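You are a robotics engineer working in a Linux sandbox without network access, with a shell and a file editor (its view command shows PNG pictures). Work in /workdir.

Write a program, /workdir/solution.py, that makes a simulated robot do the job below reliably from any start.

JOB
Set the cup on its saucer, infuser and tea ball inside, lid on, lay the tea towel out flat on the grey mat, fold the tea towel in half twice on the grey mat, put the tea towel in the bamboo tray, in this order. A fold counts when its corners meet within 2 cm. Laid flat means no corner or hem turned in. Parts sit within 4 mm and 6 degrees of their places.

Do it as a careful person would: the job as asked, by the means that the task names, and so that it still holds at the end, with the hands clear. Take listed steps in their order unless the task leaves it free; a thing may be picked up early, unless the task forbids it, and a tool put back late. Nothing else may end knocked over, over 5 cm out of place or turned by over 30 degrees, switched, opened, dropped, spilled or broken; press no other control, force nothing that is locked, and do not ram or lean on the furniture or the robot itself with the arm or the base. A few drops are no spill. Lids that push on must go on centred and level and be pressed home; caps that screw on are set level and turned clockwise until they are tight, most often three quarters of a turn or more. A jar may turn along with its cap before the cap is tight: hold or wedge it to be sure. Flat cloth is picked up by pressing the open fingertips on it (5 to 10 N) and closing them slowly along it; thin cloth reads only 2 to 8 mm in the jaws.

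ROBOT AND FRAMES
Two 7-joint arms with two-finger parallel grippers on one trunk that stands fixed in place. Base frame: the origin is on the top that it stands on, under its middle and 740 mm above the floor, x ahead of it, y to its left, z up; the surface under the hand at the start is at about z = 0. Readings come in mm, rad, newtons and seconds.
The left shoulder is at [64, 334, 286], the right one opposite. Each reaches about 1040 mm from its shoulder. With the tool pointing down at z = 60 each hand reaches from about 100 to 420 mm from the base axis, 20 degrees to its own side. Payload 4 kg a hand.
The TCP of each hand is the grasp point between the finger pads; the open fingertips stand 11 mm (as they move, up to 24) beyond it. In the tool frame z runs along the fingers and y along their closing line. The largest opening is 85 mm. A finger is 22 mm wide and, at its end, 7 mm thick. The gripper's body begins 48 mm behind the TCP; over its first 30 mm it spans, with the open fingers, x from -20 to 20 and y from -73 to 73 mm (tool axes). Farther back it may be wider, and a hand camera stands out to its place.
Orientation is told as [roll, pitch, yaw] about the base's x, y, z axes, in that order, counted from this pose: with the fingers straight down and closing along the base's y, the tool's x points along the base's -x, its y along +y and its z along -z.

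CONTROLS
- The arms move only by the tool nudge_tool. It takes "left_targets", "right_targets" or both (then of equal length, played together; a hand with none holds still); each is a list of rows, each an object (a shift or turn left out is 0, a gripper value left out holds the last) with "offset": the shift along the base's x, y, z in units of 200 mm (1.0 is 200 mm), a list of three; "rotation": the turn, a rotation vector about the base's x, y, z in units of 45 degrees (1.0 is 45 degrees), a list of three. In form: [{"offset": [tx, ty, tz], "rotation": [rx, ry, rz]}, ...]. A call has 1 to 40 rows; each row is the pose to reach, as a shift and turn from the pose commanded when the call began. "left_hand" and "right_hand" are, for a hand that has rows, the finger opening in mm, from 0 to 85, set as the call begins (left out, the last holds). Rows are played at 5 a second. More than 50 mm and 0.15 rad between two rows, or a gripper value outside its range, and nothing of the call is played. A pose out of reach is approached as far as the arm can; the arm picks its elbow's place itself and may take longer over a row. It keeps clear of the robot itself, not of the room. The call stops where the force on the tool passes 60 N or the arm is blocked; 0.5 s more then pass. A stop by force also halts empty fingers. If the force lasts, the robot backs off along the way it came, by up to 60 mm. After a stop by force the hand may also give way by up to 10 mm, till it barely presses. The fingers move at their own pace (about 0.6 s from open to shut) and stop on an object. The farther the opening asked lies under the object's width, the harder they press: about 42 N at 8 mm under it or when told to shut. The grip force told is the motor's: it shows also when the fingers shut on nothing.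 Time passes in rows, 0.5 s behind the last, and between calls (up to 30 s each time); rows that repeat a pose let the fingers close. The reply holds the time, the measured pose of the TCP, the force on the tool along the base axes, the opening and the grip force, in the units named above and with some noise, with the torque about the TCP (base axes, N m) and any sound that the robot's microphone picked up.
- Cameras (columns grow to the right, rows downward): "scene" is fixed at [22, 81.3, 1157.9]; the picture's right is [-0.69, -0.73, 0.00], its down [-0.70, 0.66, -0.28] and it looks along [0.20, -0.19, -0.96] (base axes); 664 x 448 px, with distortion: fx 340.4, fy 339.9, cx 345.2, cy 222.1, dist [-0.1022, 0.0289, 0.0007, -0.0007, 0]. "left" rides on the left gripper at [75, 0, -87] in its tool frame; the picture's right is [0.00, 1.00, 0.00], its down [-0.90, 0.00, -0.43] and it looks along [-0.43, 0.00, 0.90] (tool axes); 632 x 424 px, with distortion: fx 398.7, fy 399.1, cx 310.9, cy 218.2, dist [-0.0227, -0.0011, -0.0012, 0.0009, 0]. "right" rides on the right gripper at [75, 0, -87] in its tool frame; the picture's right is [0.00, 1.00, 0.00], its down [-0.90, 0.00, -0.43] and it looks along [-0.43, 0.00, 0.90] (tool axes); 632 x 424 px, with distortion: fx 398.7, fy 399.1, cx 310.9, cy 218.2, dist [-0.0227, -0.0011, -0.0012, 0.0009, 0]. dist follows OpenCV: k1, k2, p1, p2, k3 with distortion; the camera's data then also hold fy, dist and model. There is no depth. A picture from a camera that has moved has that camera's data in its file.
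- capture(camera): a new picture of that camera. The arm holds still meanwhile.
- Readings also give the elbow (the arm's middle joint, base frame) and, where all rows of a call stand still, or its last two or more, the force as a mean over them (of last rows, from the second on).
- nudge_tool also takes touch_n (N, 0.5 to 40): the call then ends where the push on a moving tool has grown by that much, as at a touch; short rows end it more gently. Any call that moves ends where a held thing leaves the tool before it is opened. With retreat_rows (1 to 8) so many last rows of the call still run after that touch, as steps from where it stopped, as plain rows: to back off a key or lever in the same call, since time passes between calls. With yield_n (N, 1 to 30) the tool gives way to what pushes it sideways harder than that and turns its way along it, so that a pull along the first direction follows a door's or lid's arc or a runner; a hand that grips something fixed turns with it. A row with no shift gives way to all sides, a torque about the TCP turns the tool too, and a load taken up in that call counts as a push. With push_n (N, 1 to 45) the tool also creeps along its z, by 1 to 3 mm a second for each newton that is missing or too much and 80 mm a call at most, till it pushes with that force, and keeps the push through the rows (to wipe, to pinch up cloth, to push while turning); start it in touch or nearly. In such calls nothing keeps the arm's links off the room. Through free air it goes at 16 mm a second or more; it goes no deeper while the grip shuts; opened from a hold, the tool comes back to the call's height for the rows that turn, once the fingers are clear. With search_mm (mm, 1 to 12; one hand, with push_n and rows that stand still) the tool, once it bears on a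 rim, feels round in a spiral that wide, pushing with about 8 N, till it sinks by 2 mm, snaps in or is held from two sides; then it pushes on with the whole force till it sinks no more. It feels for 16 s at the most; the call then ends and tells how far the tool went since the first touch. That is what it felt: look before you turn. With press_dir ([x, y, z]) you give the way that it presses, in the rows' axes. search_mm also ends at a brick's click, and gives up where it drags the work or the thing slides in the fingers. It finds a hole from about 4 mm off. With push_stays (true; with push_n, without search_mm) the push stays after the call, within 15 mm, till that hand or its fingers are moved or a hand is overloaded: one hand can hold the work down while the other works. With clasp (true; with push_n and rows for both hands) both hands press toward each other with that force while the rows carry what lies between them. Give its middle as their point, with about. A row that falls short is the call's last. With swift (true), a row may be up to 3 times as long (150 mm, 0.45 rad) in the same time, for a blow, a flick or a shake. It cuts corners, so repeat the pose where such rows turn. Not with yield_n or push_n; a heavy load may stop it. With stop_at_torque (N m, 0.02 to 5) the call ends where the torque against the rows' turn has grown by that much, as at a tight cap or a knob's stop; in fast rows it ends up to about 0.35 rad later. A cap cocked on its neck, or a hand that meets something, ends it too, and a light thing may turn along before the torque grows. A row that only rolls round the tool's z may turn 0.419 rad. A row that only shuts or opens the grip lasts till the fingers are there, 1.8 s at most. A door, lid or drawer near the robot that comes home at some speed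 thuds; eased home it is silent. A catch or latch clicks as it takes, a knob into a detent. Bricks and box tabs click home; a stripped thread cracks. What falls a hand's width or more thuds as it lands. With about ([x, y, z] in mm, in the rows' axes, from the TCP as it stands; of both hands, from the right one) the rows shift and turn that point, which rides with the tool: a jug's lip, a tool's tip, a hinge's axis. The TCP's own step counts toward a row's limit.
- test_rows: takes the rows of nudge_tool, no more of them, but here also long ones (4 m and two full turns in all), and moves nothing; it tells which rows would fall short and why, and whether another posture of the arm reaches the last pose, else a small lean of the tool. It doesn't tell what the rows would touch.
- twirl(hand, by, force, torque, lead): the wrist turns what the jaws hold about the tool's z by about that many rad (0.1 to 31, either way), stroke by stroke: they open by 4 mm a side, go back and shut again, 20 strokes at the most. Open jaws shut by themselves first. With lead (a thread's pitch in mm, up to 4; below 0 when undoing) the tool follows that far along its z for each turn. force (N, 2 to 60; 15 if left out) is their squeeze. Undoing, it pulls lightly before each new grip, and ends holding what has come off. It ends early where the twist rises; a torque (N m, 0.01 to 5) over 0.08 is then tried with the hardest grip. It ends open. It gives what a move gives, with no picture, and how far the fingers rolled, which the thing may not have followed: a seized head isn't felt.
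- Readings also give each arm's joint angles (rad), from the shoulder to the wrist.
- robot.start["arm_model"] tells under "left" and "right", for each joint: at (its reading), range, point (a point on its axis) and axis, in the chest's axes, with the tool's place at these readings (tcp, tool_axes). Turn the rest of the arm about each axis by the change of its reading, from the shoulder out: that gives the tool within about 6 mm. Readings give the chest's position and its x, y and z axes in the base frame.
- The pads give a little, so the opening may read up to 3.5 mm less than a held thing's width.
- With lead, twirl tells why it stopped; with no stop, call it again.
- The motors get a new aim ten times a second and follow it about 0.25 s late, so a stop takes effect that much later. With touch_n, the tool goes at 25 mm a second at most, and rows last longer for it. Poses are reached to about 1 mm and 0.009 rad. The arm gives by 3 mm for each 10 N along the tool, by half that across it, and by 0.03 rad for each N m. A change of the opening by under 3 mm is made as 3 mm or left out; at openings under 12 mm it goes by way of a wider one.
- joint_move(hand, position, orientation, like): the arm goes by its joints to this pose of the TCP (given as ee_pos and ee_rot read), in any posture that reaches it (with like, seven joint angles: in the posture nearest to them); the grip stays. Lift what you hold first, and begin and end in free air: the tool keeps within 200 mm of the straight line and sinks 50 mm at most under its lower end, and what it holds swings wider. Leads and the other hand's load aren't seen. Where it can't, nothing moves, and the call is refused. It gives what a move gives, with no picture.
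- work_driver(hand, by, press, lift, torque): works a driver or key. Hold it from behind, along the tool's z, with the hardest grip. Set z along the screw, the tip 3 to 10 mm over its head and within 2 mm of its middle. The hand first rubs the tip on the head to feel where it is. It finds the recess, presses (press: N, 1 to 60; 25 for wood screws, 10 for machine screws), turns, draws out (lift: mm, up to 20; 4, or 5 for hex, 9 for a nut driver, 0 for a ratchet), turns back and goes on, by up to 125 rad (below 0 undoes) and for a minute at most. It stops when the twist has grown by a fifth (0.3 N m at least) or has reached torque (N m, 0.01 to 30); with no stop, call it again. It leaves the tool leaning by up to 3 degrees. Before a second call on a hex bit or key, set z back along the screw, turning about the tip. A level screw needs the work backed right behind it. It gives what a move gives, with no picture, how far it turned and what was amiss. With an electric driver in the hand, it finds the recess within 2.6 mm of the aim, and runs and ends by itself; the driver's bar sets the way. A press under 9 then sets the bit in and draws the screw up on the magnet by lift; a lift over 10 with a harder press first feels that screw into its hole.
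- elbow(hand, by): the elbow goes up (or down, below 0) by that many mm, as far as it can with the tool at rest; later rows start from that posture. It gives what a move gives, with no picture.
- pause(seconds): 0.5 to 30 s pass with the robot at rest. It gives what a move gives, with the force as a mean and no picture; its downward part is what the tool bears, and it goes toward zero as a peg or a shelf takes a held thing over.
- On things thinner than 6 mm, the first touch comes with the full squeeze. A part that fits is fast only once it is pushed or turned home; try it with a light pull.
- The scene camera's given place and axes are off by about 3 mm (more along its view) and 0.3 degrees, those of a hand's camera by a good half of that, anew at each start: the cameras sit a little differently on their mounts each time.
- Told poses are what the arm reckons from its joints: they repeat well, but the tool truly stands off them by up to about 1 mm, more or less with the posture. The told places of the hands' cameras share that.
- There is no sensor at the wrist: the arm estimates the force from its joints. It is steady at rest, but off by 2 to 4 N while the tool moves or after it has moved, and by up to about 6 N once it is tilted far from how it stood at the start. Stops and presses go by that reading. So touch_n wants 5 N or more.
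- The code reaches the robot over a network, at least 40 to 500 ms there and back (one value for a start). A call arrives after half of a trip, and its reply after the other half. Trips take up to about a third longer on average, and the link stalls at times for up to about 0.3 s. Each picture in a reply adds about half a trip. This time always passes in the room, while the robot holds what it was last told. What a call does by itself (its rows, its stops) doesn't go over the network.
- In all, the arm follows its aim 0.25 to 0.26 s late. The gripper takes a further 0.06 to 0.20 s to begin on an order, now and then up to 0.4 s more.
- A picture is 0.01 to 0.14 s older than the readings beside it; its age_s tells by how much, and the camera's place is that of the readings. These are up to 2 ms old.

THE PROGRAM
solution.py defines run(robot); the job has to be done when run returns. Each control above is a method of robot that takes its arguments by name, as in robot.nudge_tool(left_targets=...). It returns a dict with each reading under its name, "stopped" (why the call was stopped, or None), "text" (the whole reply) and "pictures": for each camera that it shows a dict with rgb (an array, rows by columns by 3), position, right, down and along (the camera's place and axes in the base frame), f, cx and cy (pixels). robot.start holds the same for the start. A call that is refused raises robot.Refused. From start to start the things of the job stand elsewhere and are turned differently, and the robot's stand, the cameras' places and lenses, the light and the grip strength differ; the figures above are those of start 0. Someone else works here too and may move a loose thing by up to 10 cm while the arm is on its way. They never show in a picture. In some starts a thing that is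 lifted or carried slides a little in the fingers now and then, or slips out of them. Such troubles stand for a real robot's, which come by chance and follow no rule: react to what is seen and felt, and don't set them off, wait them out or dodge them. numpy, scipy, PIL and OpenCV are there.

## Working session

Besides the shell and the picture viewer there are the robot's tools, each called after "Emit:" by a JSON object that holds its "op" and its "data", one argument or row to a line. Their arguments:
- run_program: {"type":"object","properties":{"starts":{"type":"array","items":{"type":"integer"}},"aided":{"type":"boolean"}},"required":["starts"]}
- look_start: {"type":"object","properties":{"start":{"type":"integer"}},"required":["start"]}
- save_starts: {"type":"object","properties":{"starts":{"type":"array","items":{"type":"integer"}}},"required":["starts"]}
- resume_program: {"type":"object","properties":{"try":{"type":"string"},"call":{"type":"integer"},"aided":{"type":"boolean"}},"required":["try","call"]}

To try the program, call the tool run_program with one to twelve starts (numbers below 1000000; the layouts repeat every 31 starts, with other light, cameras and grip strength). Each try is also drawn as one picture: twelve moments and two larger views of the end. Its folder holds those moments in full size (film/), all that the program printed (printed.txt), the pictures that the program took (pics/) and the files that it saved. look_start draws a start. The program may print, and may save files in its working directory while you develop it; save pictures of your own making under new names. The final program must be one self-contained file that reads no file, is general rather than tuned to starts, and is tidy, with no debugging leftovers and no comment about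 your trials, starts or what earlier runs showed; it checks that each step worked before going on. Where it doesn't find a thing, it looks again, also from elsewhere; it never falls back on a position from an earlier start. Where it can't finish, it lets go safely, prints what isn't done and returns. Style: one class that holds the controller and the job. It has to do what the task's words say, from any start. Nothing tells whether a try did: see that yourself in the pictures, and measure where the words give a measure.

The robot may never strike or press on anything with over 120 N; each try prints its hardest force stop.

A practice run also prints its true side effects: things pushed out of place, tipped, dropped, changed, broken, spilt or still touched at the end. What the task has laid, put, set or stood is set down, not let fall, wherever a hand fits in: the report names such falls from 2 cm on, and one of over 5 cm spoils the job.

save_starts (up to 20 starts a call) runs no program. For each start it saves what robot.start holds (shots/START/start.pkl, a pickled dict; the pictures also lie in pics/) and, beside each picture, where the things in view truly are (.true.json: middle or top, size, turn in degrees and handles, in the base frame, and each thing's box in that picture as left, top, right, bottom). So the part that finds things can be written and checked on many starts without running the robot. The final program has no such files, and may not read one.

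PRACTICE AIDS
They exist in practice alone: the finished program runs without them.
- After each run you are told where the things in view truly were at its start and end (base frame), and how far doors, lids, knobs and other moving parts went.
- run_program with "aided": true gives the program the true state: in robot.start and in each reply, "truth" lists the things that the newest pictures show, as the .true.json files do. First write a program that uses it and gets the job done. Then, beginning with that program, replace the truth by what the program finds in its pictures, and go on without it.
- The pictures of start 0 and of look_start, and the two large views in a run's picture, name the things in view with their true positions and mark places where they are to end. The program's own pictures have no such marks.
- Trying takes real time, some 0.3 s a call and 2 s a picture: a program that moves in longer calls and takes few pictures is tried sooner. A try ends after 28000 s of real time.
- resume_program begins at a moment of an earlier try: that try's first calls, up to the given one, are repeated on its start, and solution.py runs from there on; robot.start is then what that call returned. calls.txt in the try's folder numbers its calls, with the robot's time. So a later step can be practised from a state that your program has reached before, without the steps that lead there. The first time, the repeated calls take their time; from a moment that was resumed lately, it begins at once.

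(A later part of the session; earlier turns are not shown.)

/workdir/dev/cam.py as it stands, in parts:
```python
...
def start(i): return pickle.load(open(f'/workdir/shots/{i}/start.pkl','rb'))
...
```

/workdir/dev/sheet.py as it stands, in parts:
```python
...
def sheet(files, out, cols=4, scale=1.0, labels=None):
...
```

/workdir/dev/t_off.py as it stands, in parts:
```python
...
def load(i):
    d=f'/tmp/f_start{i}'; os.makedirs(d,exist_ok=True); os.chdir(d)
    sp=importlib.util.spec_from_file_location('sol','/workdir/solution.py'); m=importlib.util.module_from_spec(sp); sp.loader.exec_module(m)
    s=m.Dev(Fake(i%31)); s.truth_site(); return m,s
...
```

```bash
cd /workdir/dev; sed -n 1,330p p_cloth.py
```

```text
    # ------------------------------------------------------- looking at the towel

    def site_point(self, across, along, height=0.0):
        """A point given from the middle of the towel's site; across leads from the left hand to the right."""
        return self.site + across * self.across + along * self.along + height * UP

    def rest_pose(self, hand):
        """Where a hand waits, out of the other's way and sight."""
        point = self.site_point(-250, 330, 240) if hand == "left" else self.site_point(330, -160, 300)
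        return self.make_pose(hand, point, self.bearing(hand, point) + 180)

    def way_up(self, hand):
        """A pose above the hand's present one; the left hand also draws away from the right arm's base."""
        away = self.pose(hand)[:3] - self.shoulder["right"]
        room = max(0, 220 - np.hypot(*away[:2])) if hand == "left" else 0
        return self.shifted(self.raised(hand, 160), room * self.unit(away * [1, 1, 0]))

    def retire(self, hand):
        return [self.way_up(hand), self.rest_pose(hand)]

    def look_at_towel(self, hand, point, yaw, distance, height=2.0):
        """See the towel with one hand's camera, while the other hand waits or keeps its hold."""
        goals = {hand: self.view_pose(hand, point, yaw, distance, -20 if hand == "left" else -12)}
        if OTHER[hand] not in self.holding:
            goals[OTHER[hand]] = self.rest_pose(OTHER[hand])
        if min(self.pose(free)[2] for free in goals) < 150:
            self.move({free: self.way_up(free) for free in goals})
        self.move(goals, opening=OPEN)
        return self.see_towel(self.hand_picture(hand), point, height)

    def survey_towel(self, point, distance=570, height=2.0):
        """Look at the towel where it should lie, and search for it if it does not show there whole."""
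        towel = self.look_at_towel("left", point, self.azimuth(self.across) + 180, distance, height)
        return towel if towel and towel["whole"] else self.search_towel(height)

    def search_towel(self, height=2.0):
        """Look for the towel with the right hand, wherever the overhead camera or the last look suggests."""
        self.move({hand: self.retire(hand) for hand in HANDS})
        around = self.site_point(250, -120)
        towel = self.see_towel(self.capture("scene"), around)
        for yaw in (180, 135, 225):
            around = towel["centre"] if towel else around
            towel = self.look_at_towel("right", around, yaw, 530, height) or towel
            if towel and towel["whole"]:
                break
        if not towel:
            raise Trouble("the towel is not to be seen")
        return towel

    # --------------------------------------------------------- pinching the towel

    def table_pose(self, hand, point, yaw, pitch):
        """The pose that sets both fingertips on the table about the point."""
        return self.make_pose(hand, point * [1, 1, 0] + 11 * np.sin(np.radians(abs(pitch))) * UP, yaw, pitch)

    def pinch_poses(self, hand, point, closing, opening=PINCH):
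        """The table poses that close along that line, in reach and clear of all else."""
        poses = []
        for side in (90, -90):
            for pitch in sorted(range(-36, 37, 3), key=abs):
                pose = self.table_pose(hand, point, self.azimuth(closing) + side, pitch)
                if (25 < self.twist(hand, pose) < 335 and self.in_reach(hand, pose)
                        and self.clearance(pose, opening, self.obstacles) > 1):
                    poses.append(pose)
                    break
        return poses

    def tip_pinches(self, hand, tip, hem=None):
        """Ways to pinch a tip, as (cost, pose); best is to close square to a hem that leaves it in that direction."""
        middle = self.unit(tip["sides"][0] + tip["sides"][1])
        grips = [(40, tip["point"] + 22 * middle, middle), (90, tip["point"] + 20 * middle, np.cross(UP, middle))]
        if tip["score"] > SURE or hem is not None and tip["sides"][0] @ tip["sides"][1] < 0.3:
            for edge in tip["sides"]:
                inward = self.unit(middle - (middle @ edge) * edge)
                grips.append((0 if hem is None or edge @ hem > 0.7 else 70, tip["point"] + 14 * edge + 16 * inward, inward))
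        return [(cost + 3 * abs(pose[4]), pose)
                for cost, point, closing in grips for pose in self.pinch_poses(hand, point, closing)]

    def strain(self, hand, yaw, points):
        """A cost for how near the wrist comes to its stops at those points, and the hand to other things at the last."""
        worst = max(abs(yaw - self.bearing(hand, point) - 180) for point in points)
        room = self.clearance(np.r_[points[-1], yaw, 0, 0], PINCH, self.obstacles)
        return 0.3 * worst + 3 * max(0, worst - 140) + 2 * max(0, -room)

    def pinch(self, poses, opening=PINCH):
        """Press the open fingertips on the cloth and shut them; any other free hand makes way."""
        for hand in set(HANDS) - set(poses) - self.holding:
            if self.gap(self.pose(hand), self.rest_pose(hand)) > 20:
                self.go({hand: self.retire(hand)})
        self.go({hand: self.shifted(pose, 150 * UP) for hand, pose in poses.items()}, opening=opening)
        for hand in poses:
            self.straighten(hand)
        self.go({hand: self.shifted(pose, 12 * UP) for hand, pose in poses.items()})
        for hand, pose in poses.items():
            self.holding.add(hand)
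            self.move({hand: self.shifted(pose, -10 * UP)}, step=5, rigid=True, touch_n=6)
            self.grip([hand], 0, hold=1, push_n=8)
            self.check_hold()

    def check_hold(self):
        if not all(0.7 < self.width(hand) < 25 for hand in self.holding):
            raise Trouble("the towel is not in the fingers")

    def carry(self, paths, **options):
        """A move with the towel in the fingers."""
        self.go(paths, **options)
        self.check_hold()

    def let_go(self, hands, opening=PINCH):
        self.grip(hands, opening)
        self.holding -= set(hands)
        self.move({hand: self.shifted(self.pose(hand), -60 * self.fingers(self.pose(hand))) for hand in hands})

    def put_down_towel(self):
        """Lower whatever still hangs in the fingers onto the site and let go."""
        for hand in sorted(self.holding, key=self.width):
            pose = self.pose(hand)
            if self.holding == {hand} and self.width(hand) > 0.7 and pose[2] > 30:
                side = -1 if hand == "left" else 1
                course = self.site_point(60 * side, 120, max(pose[2], 130)), self.site_point(90 * side, -60, 12)
                if self.move({hand: [np.r_[point, pose[3], 0, 0] for point in course]}) == "fell short":
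                    self.straighten(hand)
                    self.move({hand: np.r_[course[1], pose[3], 0, 0]})
            self.let_go([hand])
            self.move({hand: self.retire(hand)})

    # -------------------------------------------------------- spreading the towel

    def pair_path(self, stations):
        """Waypoints for both hands from pairs of points; each hand turns with the line between the two."""
        poses = {hand: self.pose(hand) for hand in HANDS}
        start = self.azimuth(poses["right"] - poses["left"])
        paths = {hand: [] for hand in HANDS}
        for points in stations:
            turn = self.wrapped(self.azimuth(points[1] - points[0]) - start)
            for hand, point in zip(HANDS, points):
                pose = self.eased(hand, np.r_[point, poses[hand][3] + turn, 0.0, 0.0])
                paths[hand].append(self.cleared(hand, pose, PINCH))
        return paths

    @staticmethod
    def station(middle, direction, width):
        return middle - width / 2 * direction, middle + width / 2 * direction

    def pair_station(self):
        left, right = self.pose("left")[:3], self.pose("right")[:3]
        return (left + right) / 2, self.unit((right - left) * [1, 1, 0]), self.gap(left, right)

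    def carry_pair(self, middle, direction):
        """Lift what both hands hold and bring it to hang there."""
        start, first, width = self.pair_station()
        turn = self.wrapped(self.azimuth(direction) - self.azimuth(first))
        start[2] = max(start[2], 200)
        self.carry(self.pair_path([
            self.station(start + (middle - start) * share, self.heading(self.azimuth(first) + turn * share), width - 6)
            for share in np.linspace(0, 1, 2 + int(abs(turn) / 30))]))

    def pull_taut(self):
        """Move the hands apart until the cloth between them pulls; returns their distance."""
        middle, direction, _ = self.pair_station()
        self.move(self.pair_path([self.station(middle, direction, np.hypot(LONG, SHORT))]), step=4.5, touch_n=5)
        self.check_hold()
        return self.pair_station()[2]

    def hem_course(self):
        """The places that the middle of a held short hem passes as the towel is laid.

        The towel is drawn over the table's edge first, so that its far hem trails.
        """
        return [self.site_point(0, along, height)
                for along, height in ((150, 380), (270, 365), (270, 325), (150, 290), (-102, 35), (-140, 20))]

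    def hem_stations(self, hand):
        """The points that this hand passes as it lays the towel by a short hem."""
        return [self.station(place, self.across, SHORT - 30)[HANDS.index(hand)] for place in self.hem_course()]

    def lay_by_hem(self, width):
        """Draw the towel, hanging by a short hem, down onto its site; the opened fingers sweep that hem outward."""
        self.go(self.pair_path([self.station(place, self.across, width - 10) for place in self.hem_course()[1:]]), step=38)
        self.grip(HANDS, PINCH)
        self.holding.clear()
        self.move({hand: [self.shifted(self.pose(hand), -ahead * self.along - 10 * UP) for ahead in (10, 52)]
                   for hand in HANDS}, step=18)

    def lay_for_next_corner(self, width):
        """Draw the towel, hanging by a diagonal or a long hem, down so that a free corner trails onto the site."""
        if width > LONG:
            turn, course = 0, ((-165, 240, 290, 10), (-160, 170, 215, 10), (-135, -20, 100, 15), (-115, -130, 8, 45))
        else:
            turn, course = -35, ((125, 213, 330, 10), (50, 105, 235, 10), (-89, -93, 35, 10), (-115, -130, 8, 10))
        direction = self.heading(self.azimuth(self.across) + turn)
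        self.carry(self.pair_path([(self.site_point(*left), self.site_point(*left) + (width - slack) * direction)
                                   for *left, slack in course]))

    def stretch_and_lay(self):
        """Stretch what both hands hold and lay the towel by it, once it is a short hem.

        Until then the right hand moves on from corner to corner, while the left one keeps its hold.
        """
        for _ in range(4):
            self.carry_pair(self.hem_course()[0], self.across)
            width = self.pull_taut()
            if width < SHORT:
                return self.lay_by_hem(width)
            self.lay_for_next_corner(width)
            self.let_go(["right"])
            self.pinch({"right": self.second_corner("right")})
        raise Trouble("no short hem comes to hand")

    def hems(self, towel):
        """The stretches of the outline that may be free short hems, as (doubt, first tip, second tip)."""
        found = []
        for first, second in permutations(towel["tips"], 2):
            reach = second["point"] - first["point"]
            shortfall = SHORT - np.linalg.norm(reach)
            outline = np.roll(towel["outline"], -first["index"], 0)
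            stretch = outline[:(second["index"] - first["index"]) % len(outline) + 1] - first["point"]
            bow = np.abs(self.cross(stretch, self.unit(reach))).max()
            doubt = np.logaddexp(0, [-first["odds"], -second["odds"]]).sum() + max(shortfall, bow) / 60
            if -12 < shortfall < 90 and bow < 45 and doubt < 4 * towel["area"] / (LONG * SHORT) - 0.8:
                found.append((doubt, first, second))
        return found

    def best_hem_hold(self, towel):
        """The best poses in which to take a free short hem with both hands, or None."""
        choices = []
        for doubt, *tips in self.hems(towel):
            for order in (tips, tips[::-1]):
                line = self.unit(order[1]["point"] - order[0]["point"])
                turn = self.wrapped(self.azimuth(self.across) - self.azimuth(line))
                if not -55 < turn < 110:
                    continue
                options = [[(cost + self.strain(hand, pose[3] + turn, self.hem_stations(hand)), pose)
                            for cost, pose in self.tip_pinches(hand, order[k], (1 - 2 * k) * line)]
                           for k, hand in enumerate(HANDS)]
                choices += [(300 * doubt + a + b, {"left": left, "right": right})
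                            for a, left in options[0] for b, right in options[1]
                            if self.between_hands((left, right), PINCH) > 40]
        return min(choices, key=lambda choice: choice[0])[1] if choices else None

    def drag_by_corner(self, towel):
        """Hang the towel from its likeliest corner in the right hand and draw it out over the mat."""
        start, end = self.site_point(-120, 130, 480), self.site_point(265, -235, 8)
        choices = []
        for tip in towel["tips"]:
            turn = self.wrapped(self.azimuth(start - end) - self.azimuth(tip["sides"][0] + tip["sides"][1]))
            merit = 150 * tip["odds"] - 2 * max(0, self.outside(self.mat, tip["point"]) + 20) + self.random.uniform(0, 80)
            for cost, pose in self.tip_pinches("right", tip):
                yaw = self.make_pose("right", (start + end) / 2, pose[3] + turn)[3]
                choices.append((cost + self.strain("right", yaw, (start, end)) - merit, pose, yaw))
        if not choices:
            raise Trouble("no part of the towel is in reach")
        _, pose, yaw = min(choices, key=lambda choice: choice[0])
        self.pinch({"right": pose})
        above = np.r_[(pose[:2] + self.site[:2]) / 2, 440]
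        self.carry({"right": [self.raised("right", 200), np.r_[above, (pose[3] + yaw) / 2, 0, 0], np.r_[start, yaw, 0, 0]]})
        self.carry({"right": np.r_[end, yaw, 0, 0]})

    def second_corner(self, hand):
        """A pinch for the free hand: best a corner a short hem away from the held one.

        The left hand, which begins, may also take the far end; the right one takes a corner that trails.
        """
        view = (self.site_point(25, -30), 180, 570) if hand == "left" else (self.site_point(70, 40), 215, 450)
        towel = self.look_at_towel(hand, *view)
        held, choices = self.pose(OTHER[hand]), []
        for tip in towel["tips"] if towel else []:
            line = (tip["point"] - held[:3]) * (1 if hand == "right" else -1)
            distance = self.gap(tip["point"], held)
            if hand == "left":
                merit = 2 * distance + 300 * (tip["score"] > 0.8 and distance < LONG)
            elif line @ self.along > 120:
                merit = -2 * abs(distance - SHORT + 20)
            else:
                continue
            turn = self.azimuth(self.across) - self.azimuth(line)
            merit += 100 * tip["odds"]
            choices += [(cost + self.strain(hand, pose[3] + turn, self.hem_stations(hand)) - merit, pose)
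                        for cost, pose in self.tip_pinches(hand, tip, self.unit(held[:3] - tip["point"]))
                        if distance > 180 and self.between_hands((pose, held), PINCH) > 30]
        if not choices:
            raise Trouble("no second corner is in reach")
        return min(choices, key=lambda choice: choice[0])[1]

    def lies_flat(self, towel, tolerance):
        """Whether the towel lies open on its site, and no corner or hem falls short by more than the tolerance."""
        middle, across, _, size = self.frame(towel)
        offset, outline = middle - self.site, towel["outline"]
        if (np.abs(size - [SHORT, LONG]).max() > 15 or across @ self.across < 0.98
                or abs(offset @ self.across) > 35 or offset @ self.along < -50 or self.outside(self.mat, outline).max() > 0):
            return False
        corners = self.corners(towel)
        sides = self.gap(corners, np.roll(corners, -1, 0))
        border = np.linspace(corners, np.roll(corners, -1, 0), 12, endpoint=False).reshape(-1, 1, 3)
        return (self.gap(border, outline).min(1).max() < tolerance
                and (sides - [SHORT, LONG, SHORT, LONG]).reshape(2, 2).mean(0).min() > -6 - tolerance)

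    def spread_towel(self, towel):
        """Lay the towel out flat on its site; returns how it lies.

        It is laid again by a hem for as long as that helps, else it is shaken out from one corner.
        """
        lays, before = 0, 0.0
        for _ in range(ROUNDS):
            if self.lies_flat(towel, min(5 + 0.7 * lays, 10)):
                return towel
            share = towel["area"] / (LONG * SHORT)
            hold = self.best_hem_hold(towel) if share > min(before + 0.02, 0.9) else None
            lays, before = lays + (share > 0.9), share if hold else 0.0
            try:
                if not hold:
                    self.drag_by_corner(towel)
                self.pinch(hold or {"left": self.second_corner("left")})
                self.stretch_and_lay()
            except Trouble as trouble:
                self.note(trouble)
            self.put_down_towel()
            towel = self.survey_towel(self.site_point(0, 5))
        raise Trouble("the towel does not lie flat")

    # ---------------------------------------------------------- folding the towel

    def check_fold(self, towel, wanted):
        """The folded towel's outline has to fill a rectangle of the wanted size."""
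        if not towel or not towel["whole"]:
            raise Trouble("the folded towel is not to be seen")
        size = self.frame(towel)[3]
        if np.abs(size - wanted - 4).max() > 18 or towel["area"] < 0.84 * size.prod():
            raise Trouble("the fold came out crooked")
```

```bash
cd /workdir/dev; sed -n 331,700p p_cloth.py
```

```text
        return towel

    def fold_lengthwise(self, towel):
        """Lift the towel by the middles of its short hems and lay the two halves down together."""
        middle, across, along, _ = self.frame(towel)
        corners, poses = self.corners(towel), {}
        for hand, side, hem in zip(HANDS, (1, -1), (corners[2:], corners[:2])):
            point = hem.mean(0) - 12 * side * along - 3 * across
            choices = [pose for pose in self.pinch_poses(hand, point, across) if self.heading(pose[3]) @ along < 0]
            if not choices:
                raise Trouble("the short hems are out of reach")
            poses[hand] = choices[0]
        self.pinch(poses)
        held = {hand: self.pose(hand) * [1, 1, 0, 1, 1, 0] for hand in HANDS}

        def course(*places):
            return {hand: [self.shifted(pose, shift * across + height * UP) for shift, height in places]
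                    for hand, pose in held.items()}

        self.carry(course((0, 156), (-106, 151)), step=25, hold=3)
        self.go(course((-86, 132), (-26, 107), (70, 16), (85, 7)), step=25)
        self.let_go(HANDS, 30)
        return self.check_fold(self.survey_towel(middle + 10 * across, 510, 6), (SHORT / 2, LONG))

    def fold_crosswise(self, strip):
        """Lift the strip by its middle and lay the two halves down together.

        The right hand pinches the closed side and raises a ridge, in which the left hand takes both layers.
        """
        middle, across, along, size = self.frame(strip)
        yaw = self.azimuth(across) + 180
        side = strip["outline"][np.abs((strip["outline"] - middle) @ along) < 20]
        spine = middle + ((side - middle) @ across).max() * across - 3 * along
        right = self.table_pose("right", spine - 8 * across, yaw, 12)
        left = self.make_pose("left", spine - 116 * across + 26 * UP, yaw, -12)
        self.pinch({"right": right})
        self.carry({"right": self.shifted(right, 78 * UP)}, step=20)
        self.go({"left": [self.shifted(left, 170 * UP - 70 * across), self.shifted(left, 55 * UP), left]}, opening=50)
        self.holding.add("left")
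        self.grip(["left"], 0, hold=1)
        if self.width("left") < 3.5:
            raise Trouble("the left hand does not hold both layers")
        line = self.site_point((spine - self.site) @ self.across - 62, 0)

        def course(*places):
            """The left hand holds the cloth 26 mm deeper: below the right one at first, behind it at last."""
            return {"left": [np.r_[line - 57 * self.across + (ahead - 26 * laid) * self.along
                                   + (height - 26 * (1 - laid)) * UP, left[3], -12, 30 * laid]
                             for ahead, height, laid in places],
                    "right": [np.r_[line + 57 * self.across + ahead * self.along + height * UP, right[3], 12, 30 * laid]
                              for ahead, height, laid in places]}

        self.carry(course(((spine - self.site) @ self.along, 184, 0), (-180, 182, 0)), step=30, hold=3)
        self.carry(course((-130, 145, 0), (-20, 130, 0), (70, 80, 0.5), (145, 20, 1), (160, 11, 1)), step=20)
        self.let_go(HANDS, 20)
        return self.check_fold(self.survey_towel(line + 85 * self.along, 340, 10), (SHORT / 2, LONG / 2))

    def put_in_tray(self, stack):
        """Hang the folded towel from the middle of its last fold and draw it over the rim into the tray."""
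        middle, across, along, size = self.frame(stack)
        back = stack["outline"][(stack["outline"] - middle) @ along > size[1] / 2 - 25]
        spine = middle + (np.ptp(back @ across) / 2 + (back @ across).min() - middle @ across) * across
        spine += ((back[np.abs((back - spine) @ across) < 15] - middle) @ along).max() * along
        pose = self.table_pose("right", spine - 10 * along, self.azimuth(across) + 180, 0)
        self.pinch({"right": pose}, 40)
        way = self.heading(self.azimuth(self.along) + (self.tray["yaw"] - self.azimuth(self.along) + 45) % 90 - 45)

        def course(*places):
            return [self.make_pose("right", self.tray["centre"] + ahead * way + height * UP, self.azimuth(way) + 90)
                    for ahead, height in places]

        lifted = [self.shifted(pose, 110 * UP - 50 * along), self.shifted(pose, 215 * UP - 120 * along)]
        self.carry({"right": lifted + course((-220, 215))}, step=30, hold=2)
        self.carry({"right": course((-170, 150), (-60, 125), (35, 50), (75, 25), (75, 14))}, step=20)
        self.let_go(["right"], 26)
        stack = self.look_at_towel("right", self.tray["centre"], self.azimuth(way) + 90, 350, 14)
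        if self.outside(self.tray, self.check_fold(stack, (SHORT / 2, LONG / 2))["outline"]).max() > -4:
            raise Trouble("the towel lies on the tray's rim")
```

```bash
cd /workdir/runs; cat 062_start1/printed.txt | head -30; echo ----; cat 063_start1/printed.txt | head -30; echo ---; cat 061_start1/printed.txt | head; cat 062_start1/log.txt | tail -40; cat ../dev/site_truth.py
```

```text
w 4.5 3.2
([[494, 269, 30], [516, 255, 28], [515, 251, 18], [506, 258, 18]], 0.09, 174.0)
([[402, 279, 5], [408, 276, 6], [417, 274, 3], [416, 268, 5]], 0.24, 39.0)
('spread 19 3d 19', [[407, 281, 3], [416, 277, 4], [423, 274, 3], [421, 269, 5]]) [155.  177.2] 18.0
----
([[294, 221, 2], [498, 222, 1], [501, 218, 1], [295, 221, 1]], 0.27, 129.0)
w 3.5 3.2 ([[305, 228, 2], [490, 224, 1], [493, 220, 1], [307, 228, 1]], 0.24, 129.0)
([[505, 246, 29], [573, 218, 31], [556, 218, 26], [538, 235, 20]], 0.08, 177.0)
([[402, 261, 9], [415, 233, 28], [410, 221, 14], [414, 231, 13]], 0.2, 46.0)
('spread 37 3d 38', [[405, 261, 6], [417, 235, 24], [411, 224, 11], [415, 234, 10]]) [159.6 172.3] 41.0
---
([[236, 301, 1], [530, 308, 1], [542, -35, 15], [248, -45, 15]], 0.99, 16.0)
w 2.9 2.9
('spread 5 3d 5', [[250, 286, 2], [543, 286, 1], [547, 283, 1], [250, 286, 1]]) [301.4 180.2]
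w 4.5 3.2
('spread 25 3d 25', [[361, 281, 13], [380, 281, 9], [364, 279, 6], [355, 277, 7]]) [153.5 181.8]
site [396.4 128.4   0. ]
#1 t=176.3  L[377.3 214.  339.5] tw186 [-20.  -0.] w85.1 F[-1 -1 -1] R[726.1 -31.3 299.7] tw180 [0. 0.] w85.1 F[0 1 0] E[ 448. -171.  669.]
#2 cap left [[250, 286, 2], [543, 286, 1], [547, 283, 1], [250, 286, 1]] 0.51 10.0
   seen 1 whole True area 0.487 [([548, 286], 0.75), ([248, 289], 0.77), ([249, 109], 0.49), ([544, 110], 0.54)]
#3 t=180.3  L[146.7 457.2 240.6] tw180 [-0.  0.] w85.1 F[0 0 1]
#4 t=183.4  R[396.4 118.6 151.2] tw201 [-8.  0.] w37.1 F[2 1 0] E[ 359. -155.  697.]
#5 t=185.1 joint_move R[396.3 118.5 151.2] tw201 [-8. -0.] w37.1 F[0 1 0] E[ 339. -148.  700.] [-0.103, 0.188, -0.518, 2.18, 0.066, 0.665, 0.33]
#6 t=186.7  R[397.  118.3  13.6] tw202 [-8.  0.] w37.1 F[ 0 -1  0] E[399. -13. 647.]
#7 t=188.4  R[396.8 119.5   1.5] tw201 [-8. -0.] w37.1 F[ 0 -1  1] E[402.   1. 638.] stopped in row 5 (right hand): the force on the tool changed by as much as was asked; the 
#8 t=190.9  R[397.1 120.9   2.6] tw201 [-8.  0.] w3.2 F[2 0 7] E[401.   1. 639.]
#9 t=192.9  R[396.1 117.4  88.7] tw202 [-8.  0.] w3.2 F[ 1  0 -2] E[379. -98. 683.]
#10 t=196.7  L[396.1 256.6  24.3] tw272 [12.  0.] w49.9 F[-1 -1 -1]
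#11 cap left [[276, 239, 2], [516, 239, 1], [520, 235, 1], [277, 239, 1]] 0.35 104.0
#12 cap scene [[276, 239, 2], [516, 239, 1], [520, 235, 1], [277, 239, 1]] 0.35 104.0
([[276, 239, 2], [516, 239, 1], [520, 235, 1], [277, 239, 1]], 0.35, 104.0)
#13 t=199.8  L[396.7 257.2  24.2] tw272 [12.  0.] w4.5 F[ 0 -2 -1]
#14 t=203.1  L[526.1 262.4 134.1] tw271 [12. 17.] w4.5 F[ 1 -1 -1] R[526.4 119.8 157.9] tw219 [-8. 17.] w3.2 F[-1  2 -1] E[ 347. -132.  696.]
#15 cap scene [[494, 269, 30], [516, 255, 28], [515, 251, 18], [506, 258, 18]] 0.09 174.0
#16 cap left [[494, 269, 30], [516, 255, 28], [515, 251, 18], [505, 259, 18]] 0.09 174.0
#17 t=209.3  L[305.6 262.8  11.6] tw271 [12. 35.] w4.5 F[ 0 -2  1] R[281.6 117.9  10.5] tw181 [-8. 35.] w3.2 F[0 1 0] E[154.  75. 589.]
#18 cap scene [[402, 279, 5], [408, 276, 6], [417, 274, 3], [416, 268, 5]] 0.24 39.0
#19 cap left [[402, 279, 5], [408, 276, 6], [417, 274, 3], [416, 268, 5]] 0.24 39.0
#20 t=212.6  L[305.  263.5  11.2] tw271 [12. 35.] w19.2 F[ 0 -2  1] R[281.8 117.8  10.7] tw181 [-8. 35.] w20.3 F[0 1 0] E[154.  75. 589.]
#21 t=214.1  L[270.1 275.5  58. ] tw270 [12. 35.] w19.5 F[ 0 -2  0] R[247.4 110.5  59.6] tw175 [-8. 35.] w20.3 F[ 1  2 -1] E[166.  36. 623.]
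#22 t=215.7  L[270.  275.5 160.5] tw270 [12. 35.] w19.5 F[ 0 -1 -2] R[247.6 109.9 160.3] tw175 [-8. 35.] w20.3 F[ 1  1 -1] E[221. -43. 676.]
#23 t=219.7  L[334.  190.9 209.6] tw189 [-20.   0.] w85.1 F[ 0 -1 -1] R[726.5 -31.8 299.4] tw180 [ 0. -0.] w85.1 F[1 2 1] E[ 425. -105.  670.]
#24 cap left [[407, 281, 3], [416, 277, 4], [423, 274, 3], [421, 269, 5]] 0.26 18.0
   seen 2 whole True area 0.243 [([423, 276], 0.68), ([270, 287], 0.35), ([414, 104], 0.53)]
real 194
```

```bash
cd /workdir; ls start0/pics shots/0 shots/0/pics; python3 - <<'E'
import pickle
T=pickle.load(open('dev/truths.pkl','rb'))
for x in T[0]: print(x)
E
cat dev/pics.py; cat dev/sheet.py; cat dev/ed.py; cat dev/fake.py
```

```text
shots/0:
pics
start.pkl

shots/0/pics:
000_left.json
000_left.png
000_left.true.json
000_right.json
000_right.png
000_right.true.json
000_scene.json
000_scene.png
000_scene.true.json

start0/pics:
000_left.json
000_left.png
000_right.json
000_right.png
000_scene.json
000_scene.png
{'name': 'wooden saucer', 'centre': [119.0, -125.0, 8.0], 'size': [104.0, 104.0, 15.0], 'yaw': -147.0, 'tilt': 0, 'foot_top_z': [0.0, 15.0], 'box': [357, 241, 387, 271]}
{'name': 'tall tea cup', 'centre': [198.0, 8.0, 39.0], 'size': [61.0, 59.0, 70.0], 'yaw': 46.0, 'tilt': 0, 'foot_top_z': [4.0, 74.0], 'box': [317, 253, 336, 274]}
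{'name': 'tea infuser', 'centre': [132.0, 72.0, 29.0], 'size': [59.0, 59.0, 49.0], 'yaw': 46.0, 'tilt': 0, 'foot_top_z': [4.0, 53.0], 'box': [317, 283, 335, 301]}
{'name': 'tea ball', 'centre': [198.0, 140.0, 16.0], 'size': [26.0, 26.0, 24.0], 'yaw': 46.0, 'tilt': 0, 'foot_top_z': [4.0, 28.0], 'box': [295, 288, 303, 296]}
{'name': 'tea cup lid', 'centre': [264.0, 76.0, 19.0], 'size': [60.0, 60.0, 30.0], 'yaw': 46.0, 'tilt': 0, 'foot_top_z': [4.0, 34.0], 'box': [291, 257, 309, 274]}
{'name': 'tea towel', 'centre': [538.0, -618.0, 17.0], 'corners': [[484.0, -469.0, 12.0], [453.0, -575.0, 8.0], [635.0, -722.0, 1.0], [646.0, -701.0, 17.0]], 'top_z': 50.0, 'own_corners': [[635.0, -722.0, 1.0], [507.0, -663.0, 5.0], [463.0, -480.0, 1.0], [614.0, -582.0, 1.0]], 'lies_open': 0.25, 'box': [364, 71, 401, 130]}
{'name': 'grey mat', 'top': [301.0, -223.0, 0.0], 'size': [860.0, 540.0], 'yaw': 135.0}
{'name': 'towel basket', 'top': [657.0, -372.0, 4.0], 'size': [224.0, 224.0], 'yaw': 135.0}
{'name': 'bamboo tray', 'centre': [657.0, -372.0, 14.0], 'size': [240.0, 240.0, 28.0], 'yaw': 135.0, 'tilt': 0, 'foot_top_z': [0.0, 28.0], 'box': [288, 86, 352, 142]}
import sys,glob
from sheet import sheet
run=sys.argv[1]; 
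d=glob.glob(f'/workdir/runs/{run}*')[0]
fs=sorted(glob.glob(d+'/pics/*.png'))
sel=sys.argv[2] if len(sys.argv)>2 else 'all'
if sel=='all': fs=[f for f in fs if '/000_' not in f]
elif sel in('left','right','scene'): fs=[f for f in fs if '/000_' not in f and sel in f]
elif '-' in sel:
    a,b=map(int,sel.split('-')); fs=[f for f in fs if a<=int(f.split('/')[-1][:3])<=b]
else: fs=[f for n in sel.split(',') for f in fs if int(f.split('/')[-1][:3])==int(n)]
cols=int(sys.argv[3]) if len(sys.argv)>3 else 3
sc=float(sys.argv[4]) if len(sys.argv)>4 else 1.0
sheet(fs,'/workdir/dev/o.png',cols,sc,[f.split('/')[-1][:-4] for f in fs])
import cv2, numpy as np, sys
def sheet(files, out, cols=4, scale=1.0, labels=None):
    ims=[cv2.imread(f) if isinstance(f,str) else f for f in files]
    ims=[cv2.resize(i,None,fx=scale,fy=scale,interpolation=cv2.INTER_AREA if scale<1 else cv2.INTER_CUBIC) for i in ims]
    h=max(i.shape[0] for i in ims); w=max(i.shape[1] for i in ims)
    rows=(len(ims)+cols-1)//cols
    S=np.zeros((rows*h,cols*w,3),np.uint8)
    for k,i in enumerate(ims):
        i=i.copy()
        if labels: cv2.putText(i,str(labels[k]),(4,18),0,0.6,(0,255,255),2)
        S[k//cols*h:k//cols*h+i.shape[0],k%cols*w:k%cols*w+i.shape[1]]=i
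    cv2.imwrite(out,S)
import re
class F:
    def __init__(f,n): f.n=n; f.s=open(n).read()
    def __enter__(f): return f
    def __exit__(f,t,*a):
        if t is None: open(f.n,'w').write(f.s)
    def rep(f,a,b):
        assert f.s.count(a)==1,(f.s.count(a),a); f.s=f.s.replace(a,b)
    def method(f,name,new):
        m=re.search(r'(    @staticmethod\n)?    def '+name+r'\(.*?(?=\n    def |\n    @|\n    # ---|\Z)',f.s,re.S); assert m,name
        f.s=f.s[:m.start()]+new.lstrip('\n')+f.s[m.end()+(0 if new else 1):]
# kinematic stand-in for catching plain coding errors
import numpy as np, pickle, sys, os, importlib.util
from scipy.spatial.transform import Rotation as R
class Fake:
    class Refused(Exception): pass
    def __init__(s,i):
        s.start=pickle.load(open(f'/workdir/shots/{i}/start.pkl','rb')); s.s=dict(s.start); s.t=0
    def nudge_tool(s,**k):
        s.s=dict(s.s); n=0
        for h in('left','right'):
            rows=k.get(h+'_targets')
            if not rows: continue
            assert len(rows)<=40; n=len(rows); lim=3 if k.get('swift') else 1
            p=np.zeros(3); r=R.identity()
            for row in rows:
                q=np.array(row['offset'])*200; t=R.from_rotvec(np.array(row['rotation'])*np.pi/4)
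                assert np.linalg.norm(q-p)<=50*lim,np.linalg.norm(q-p); assert (t*r.inv()).magnitude()<=.15*lim,(t*r.inv()).magnitude()
                p,r=q,t
            s.s[h+'_ee_pos']=list(s.s[h+'_ee_pos']+p); s.s[h+'_ee_rot']=list((r*R.from_euler('xyz',s.s[h+'_ee_rot'])).as_euler('xyz'))
            if h+'_hand' in k: s.s[h+'_gripper_width']=max(2.4,k[h+'_hand'])
        s.t+=n*.2+.8; s.s['time_s']=round(s.t,1); return s.s
    def joint_move(s,**k): return s.s
    def elbow(s,**k): return s.s
    def pause(s,**k): return s.s
    def capture(s,camera):
        return dict(text='',pictures={camera:s.start['pictures']['right' if camera!='scene' else camera]})
if __name__=='__main__':
    os.makedirs('/tmp/f_start0',exist_ok=True); os.chdir('/tmp/f_start0')
    sp=importlib.util.spec_from_file_location('sol','/workdir/solution.py'); m=importlib.util.module_from_spec(sp); sp.loader.exec_module(m)
    m.run(Fake(int(sys.argv[1])))
```

View /workdir/start0/pics/000_scene.png

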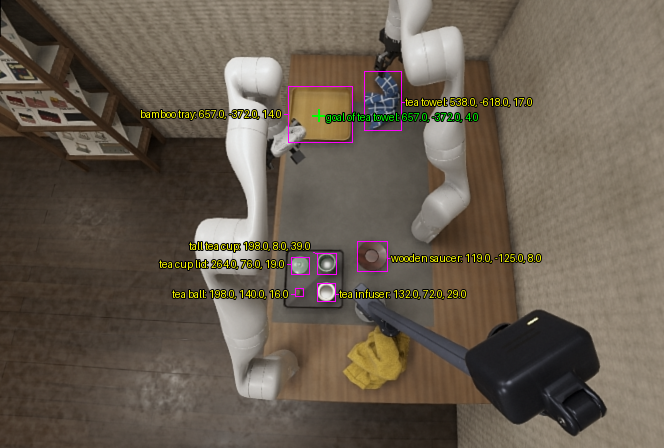

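```bash
cd /workdir/dev; python3 - <<'E'
import cv2, numpy as np
from sheet import sheet
ims=[cv2.imread(f'/workdir/shots/{i}/pics/000_scene.png')[40:360,220:480] for i in range(31)]
sheet(ims,'o.png',8,0.9,list(range(31)))
E
ls /workdir/runs | head -12; ls /workdir/runs/001_start0/pics | head -20
```

```text
003_start0
004_start0
004_start2
004_start3
004_start9
005_start2
006_start2
007_start2
008_start1
008_start4
008_start5
008_start6ls: cannot access '/workdir/runs/001_start0/pics': No such file or directory
```

View /workdir/dev/o.png

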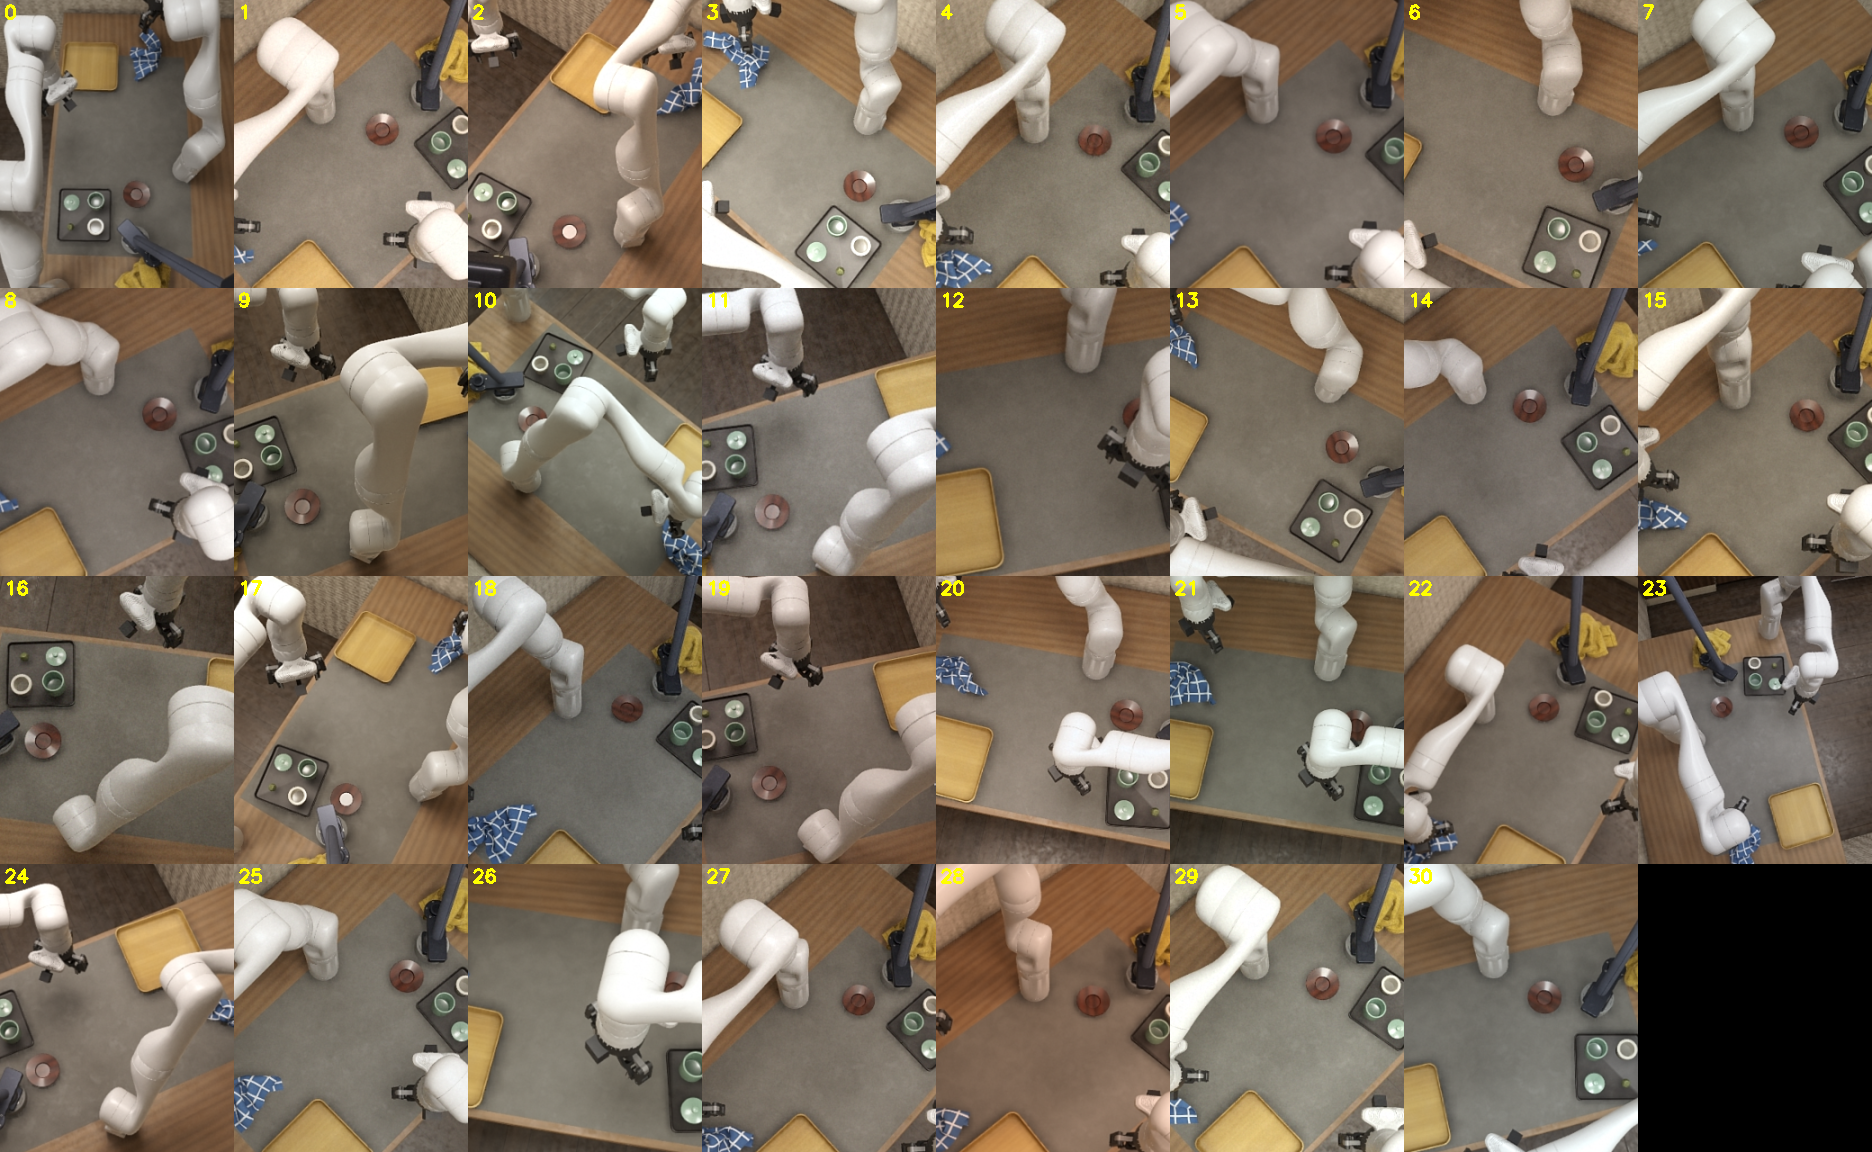

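```bash
cd /workdir/dev; python3 - <<'E'
import pickle,numpy as np
T=pickle.load(open('truths.pkl','rb'))
for i in range(31):
    d={x['name']:x for x in T[i]}
    s=pickle.load(open(f'/workdir/shots/{i}/start.pkl','rb'))
    f=lambda n: [int(v) for v in d[n]['centre'][:2]] if n in d else None
    print(i,*[f(n) for n in('wooden saucer','tall tea cup','tea infuser','tea ball','tea cup lid')],d['tall tea cup']['size'],d['tea ball']['size'],'cam',np.round(s['pictures']['scene']['position']).astype(int),'L',np.round(s['left_ee_pos']).astype(int),'R',np.round(s['right_ee_pos']).astype(int))
E
ls /workdir/runs/003_start0/pics; cat /workdir/runs/003_start0/calls.txt | cut -c1-150 | head -20
```

```text
0 [119, -125] [198, 8] [132, 72] [198, 140] [264, 76] [61.0, 59.0, 70.0] [26.0, 26.0, 24.0] cam [  22   81 1158] L [452 -86 340] R [ 485 -551  283]
1 [117, -133] [160, 39] [99, 108] [170, 171] [231, 103] [61.0, 59.0, 70.0] [26.0, 26.0, 24.0] cam [ 449 -233 1247] L [453 -79 349] R [ 440 -496  310]
2 [89, -151] [197, 22] [124, 77] [182, 153] [255, 97] [61.0, 59.0, 70.0] [26.0, 26.0, 24.0] cam [-225 -131 1496] L [544 -23 316] R [ 449 -467  345]
3 [113, -109] [202, 17] [136, 81] [202, 150] [268, 86] [61.0, 59.0, 70.0] [26.0, 26.0, 24.0] cam [ 278  148 1193] L [544  -2 304] R [ 406 -482  316]
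4 [97, -142] [191, 7] [127, 74] [196, 139] [260, 73] [61.0, 59.0, 70.0] [26.0, 26.0, 24.0] cam [ 604 -283 1192] L [535 -99 244] R [ 463 -505  328]
5 [135, -119] [181, 44] [115, 108] [180, 176] [247, 113] [61.0, 59.0, 70.0] [26.0, 26.0, 24.0] cam [ 578 -236 1213] L [536 -85 291] R [ 471 -586  259]
6 [67, -125] [185, 30] [115, 90] [178, 162] [247, 101] [61.0, 59.0, 70.0] [26.0, 26.0, 24.0] cam [ 301   41 1230] L [542 -29 280] R [ 388 -569  349]
7 [73, -134] [213, 26] [145, 87] [208, 158] [276, 97] [61.0, 59.0, 70.0] [26.0, 26.0, 24.0] cam [ 544 -195 1210] L [538 -74 304] R [ 452 -475  310]
8 [105, -124] [158, 24] [103, 97] [179, 154] [234, 81] [61.0, 59.0, 70.0] [26.0, 26.0, 24.0] cam [ 381 -188 1252] L [375 -35 339] R [ 435 -597  267]
9 [82, -120] [169, 15] [103, 79] [169, 147] [235, 83] [61.0, 59.0, 70.0] [26.0, 26.0, 24.0] cam [ -75 -333 1180] L [375 -20 252] R [ 436 -451  328]
10 [89, -119] [209, 31] [131, 78] [179, 159] [258, 112] [61.0, 59.0, 70.0] [26.0, 26.0, 24.0] cam [ 213 -656 1518] L [452 -81 314] R [ 477 -515  255]
11 [98, -115] [165, 36] [113, 112] [192, 166] [244, 89] [61.0, 59.0, 70.0] [26.0, 26.0, 24.0] cam [ -14 -309 1211] L [373 -47 282] R [ 422 -556  338]
12 [120, -109] [193, 30] [131, 99] [202, 162] [264, 94] [61.0, 59.0, 70.0] [26.0, 26.0, 24.0] cam [ 665  -34 1162] L [373 -47 342] R [ 460 -541  246]
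13 [78, -138] [176, 10] [116, 79] [188, 141] [248, 72] [61.0, 59.0, 70.0] [26.0, 26.0, 24.0] cam [ 282 -108 1243] L [538 -75 292] R [ 420 -624  258]
14 [84, -143] [173, 40] [108, 105] [176, 172] [241, 107] [61.0, 59.0, 70.0] [26.0, 26.0, 24.0] cam [ 323 -136 1256] L [539 -68 282] R [ 421 -623  270]
15 [115, -112] [182, 23] [118, 89] [187, 155] [250, 89] [61.0, 59.0, 70.0] [26.0, 26.0, 24.0] cam [ 645 -247 1186] L [537 -79 311] R [ 427 -480  281]
16 [94, -77] [214, 28] [140, 82] [195, 159] [270, 105] [61.0, 59.0, 70.0] [26.0, 26.0, 24.0] cam [ 119 -374 1211] L [451 -90 300] R [ 510 -558  256]
17 [88, -72] [209, 25] [134, 78] [189, 155] [264, 102] [61.0, 59.0, 70.0] [26.0, 26.0, 24.0] cam [ -62  -32 1158] L [376 -22 345] R [ 429 -554  304]
18 [76, -134] [186, 23] [121, 87] [187, 155] [253, 91] [61.0, 59.0, 70.0] [26.0, 26.0, 24.0] cam [ 685 -294 1184] L [544  -6 292] R [ 439 -611  259]
19 [118, -113] [184, 46] [122, 113] [192, 178] [254, 110] [61.0, 59.0, 70.0] [26.0, 26.0, 24.0] cam [  13 -332 1212] L [372 -57 247] R [ 463 -593  244]
20 [80, -138] [204, 24] [132, 81] [191, 156] [263, 99] [61.0, 59.0, 70.0] [26.0, 26.0, 24.0] cam [ 555  135 1522] L [373 -51 271] R [ 422 -623  289]
21 [111, -116] [162, 50] [98, 116] [166, 182] [231, 116] [61.0, 59.0, 70.0] [26.0, 26.0, 24.0] cam [ 606  157 1529] L [376  -7 346] R [ 381 -498  310]
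22 [98, -119] [202, 28] [126, 79] [178, 158] [255, 107] [61.0, 59.0, 70.0] [26.0, 26.0, 24.0] cam [ 748 -371 1518] L [543 -29 298] R [ 499 -547  276]
23 [77, -133] [152, 45] [101, 121] [180, 174] [231, 97] [61.0, 59.0, 70.0] [26.0, 26.0, 24.0] cam [ 402 -382 1242] L [376  -5 247] R [ 397 -486  340]
24 [113, -56] [181, 75] [117, 141] [186, 207] [250, 141] [61.0, 59.0, 70.0] [26.0, 26.0, 24.0] cam [ -70 -359 1520] L [375 -36 244] R [ 503 -587  243]
25 [92, -77] [188, 22] [129, 93] [202, 154] [261, 83] [61.0, 59.0, 70.0] [26.0, 26.0, 24.0] cam [ 480 -252 1227] L [452 -82 282] R [ 458 -597  265]
26 [86, -148] [183, 33] [107, 86] [161, 164] [237, 111] [61.0, 59.0, 70.0] [26.0, 26.0, 24.0] cam [ 557  101 1169] L [374 -46 348] R [ 450 -540  273]
27 [84, -126] [177, 30] [117, 100] [190, 161] [249, 91] [61.0, 59.0, 70.0] [26.0, 26.0, 24.0] cam [ 539 -277 1230] L [543 -17 299] R [ 450 -550  263]
28 [90, -145] [188, 46] [113, 101] [170, 177] [244, 123] [61.0, 59.0, 70.0] [26.0, 26.0, 24.0] cam [ 646 -230 1199] L [542 -41 284] R [ 347 -535  349]
29 [117, -117] [201, 35] [125, 86] [179, 165] [255, 113] [61.0, 59.0, 70.0] [26.0, 26.0, 24.0] cam [ 421 -236 1242] L [542 -42 325] R [ 413 -479  270]
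30 [72, -138] [141, 71] [93, 150] [175, 199] [222, 120] [61.0, 59.0, 70.0] [26.0, 26.0, 24.0] cam [ 427  -20 1242] L [543  -7 305] R [ 432 -528  302]
000_left.json
000_left.png
000_right.json
000_right.png
000_scene.json
000_scene.png
006_left.json
006_left.png
009_left.json
009_left.png
011_left.json
011_left.png
012_scene.json
012_scene.png
014_right.json
014_right.png
018_right.json
018_right.png
021_right.json
021_right.png
022_scene.json
022_scene.png
028_left.json
028_left.png
1 1.9 s nudge_tool
2 2.2 s test_rows
3 5.4 s nudge_tool
4 8.3 s nudge_tool
5 8.6 s capture
6 10.9 s nudge_tool
7 11.2 s capture
8 14.7 s nudge_tool
9 15.0 s capture
10 15.4 s capture
11 17.1 s nudge_tool
12 17.4 s capture
13 23.8 s nudge_tool
14 27.6 s nudge_tool
15 27.9 s capture
16 31.6 s nudge_tool
17 31.9 s capture
18 32.3 s capture
19 34.7 s nudge_tool
20 37.7 s nudge_tool
```

```bash
cd /workdir/dev; python3 pics.py 003 6,9,11,28 2 1.3
```

```text
(no output)
```

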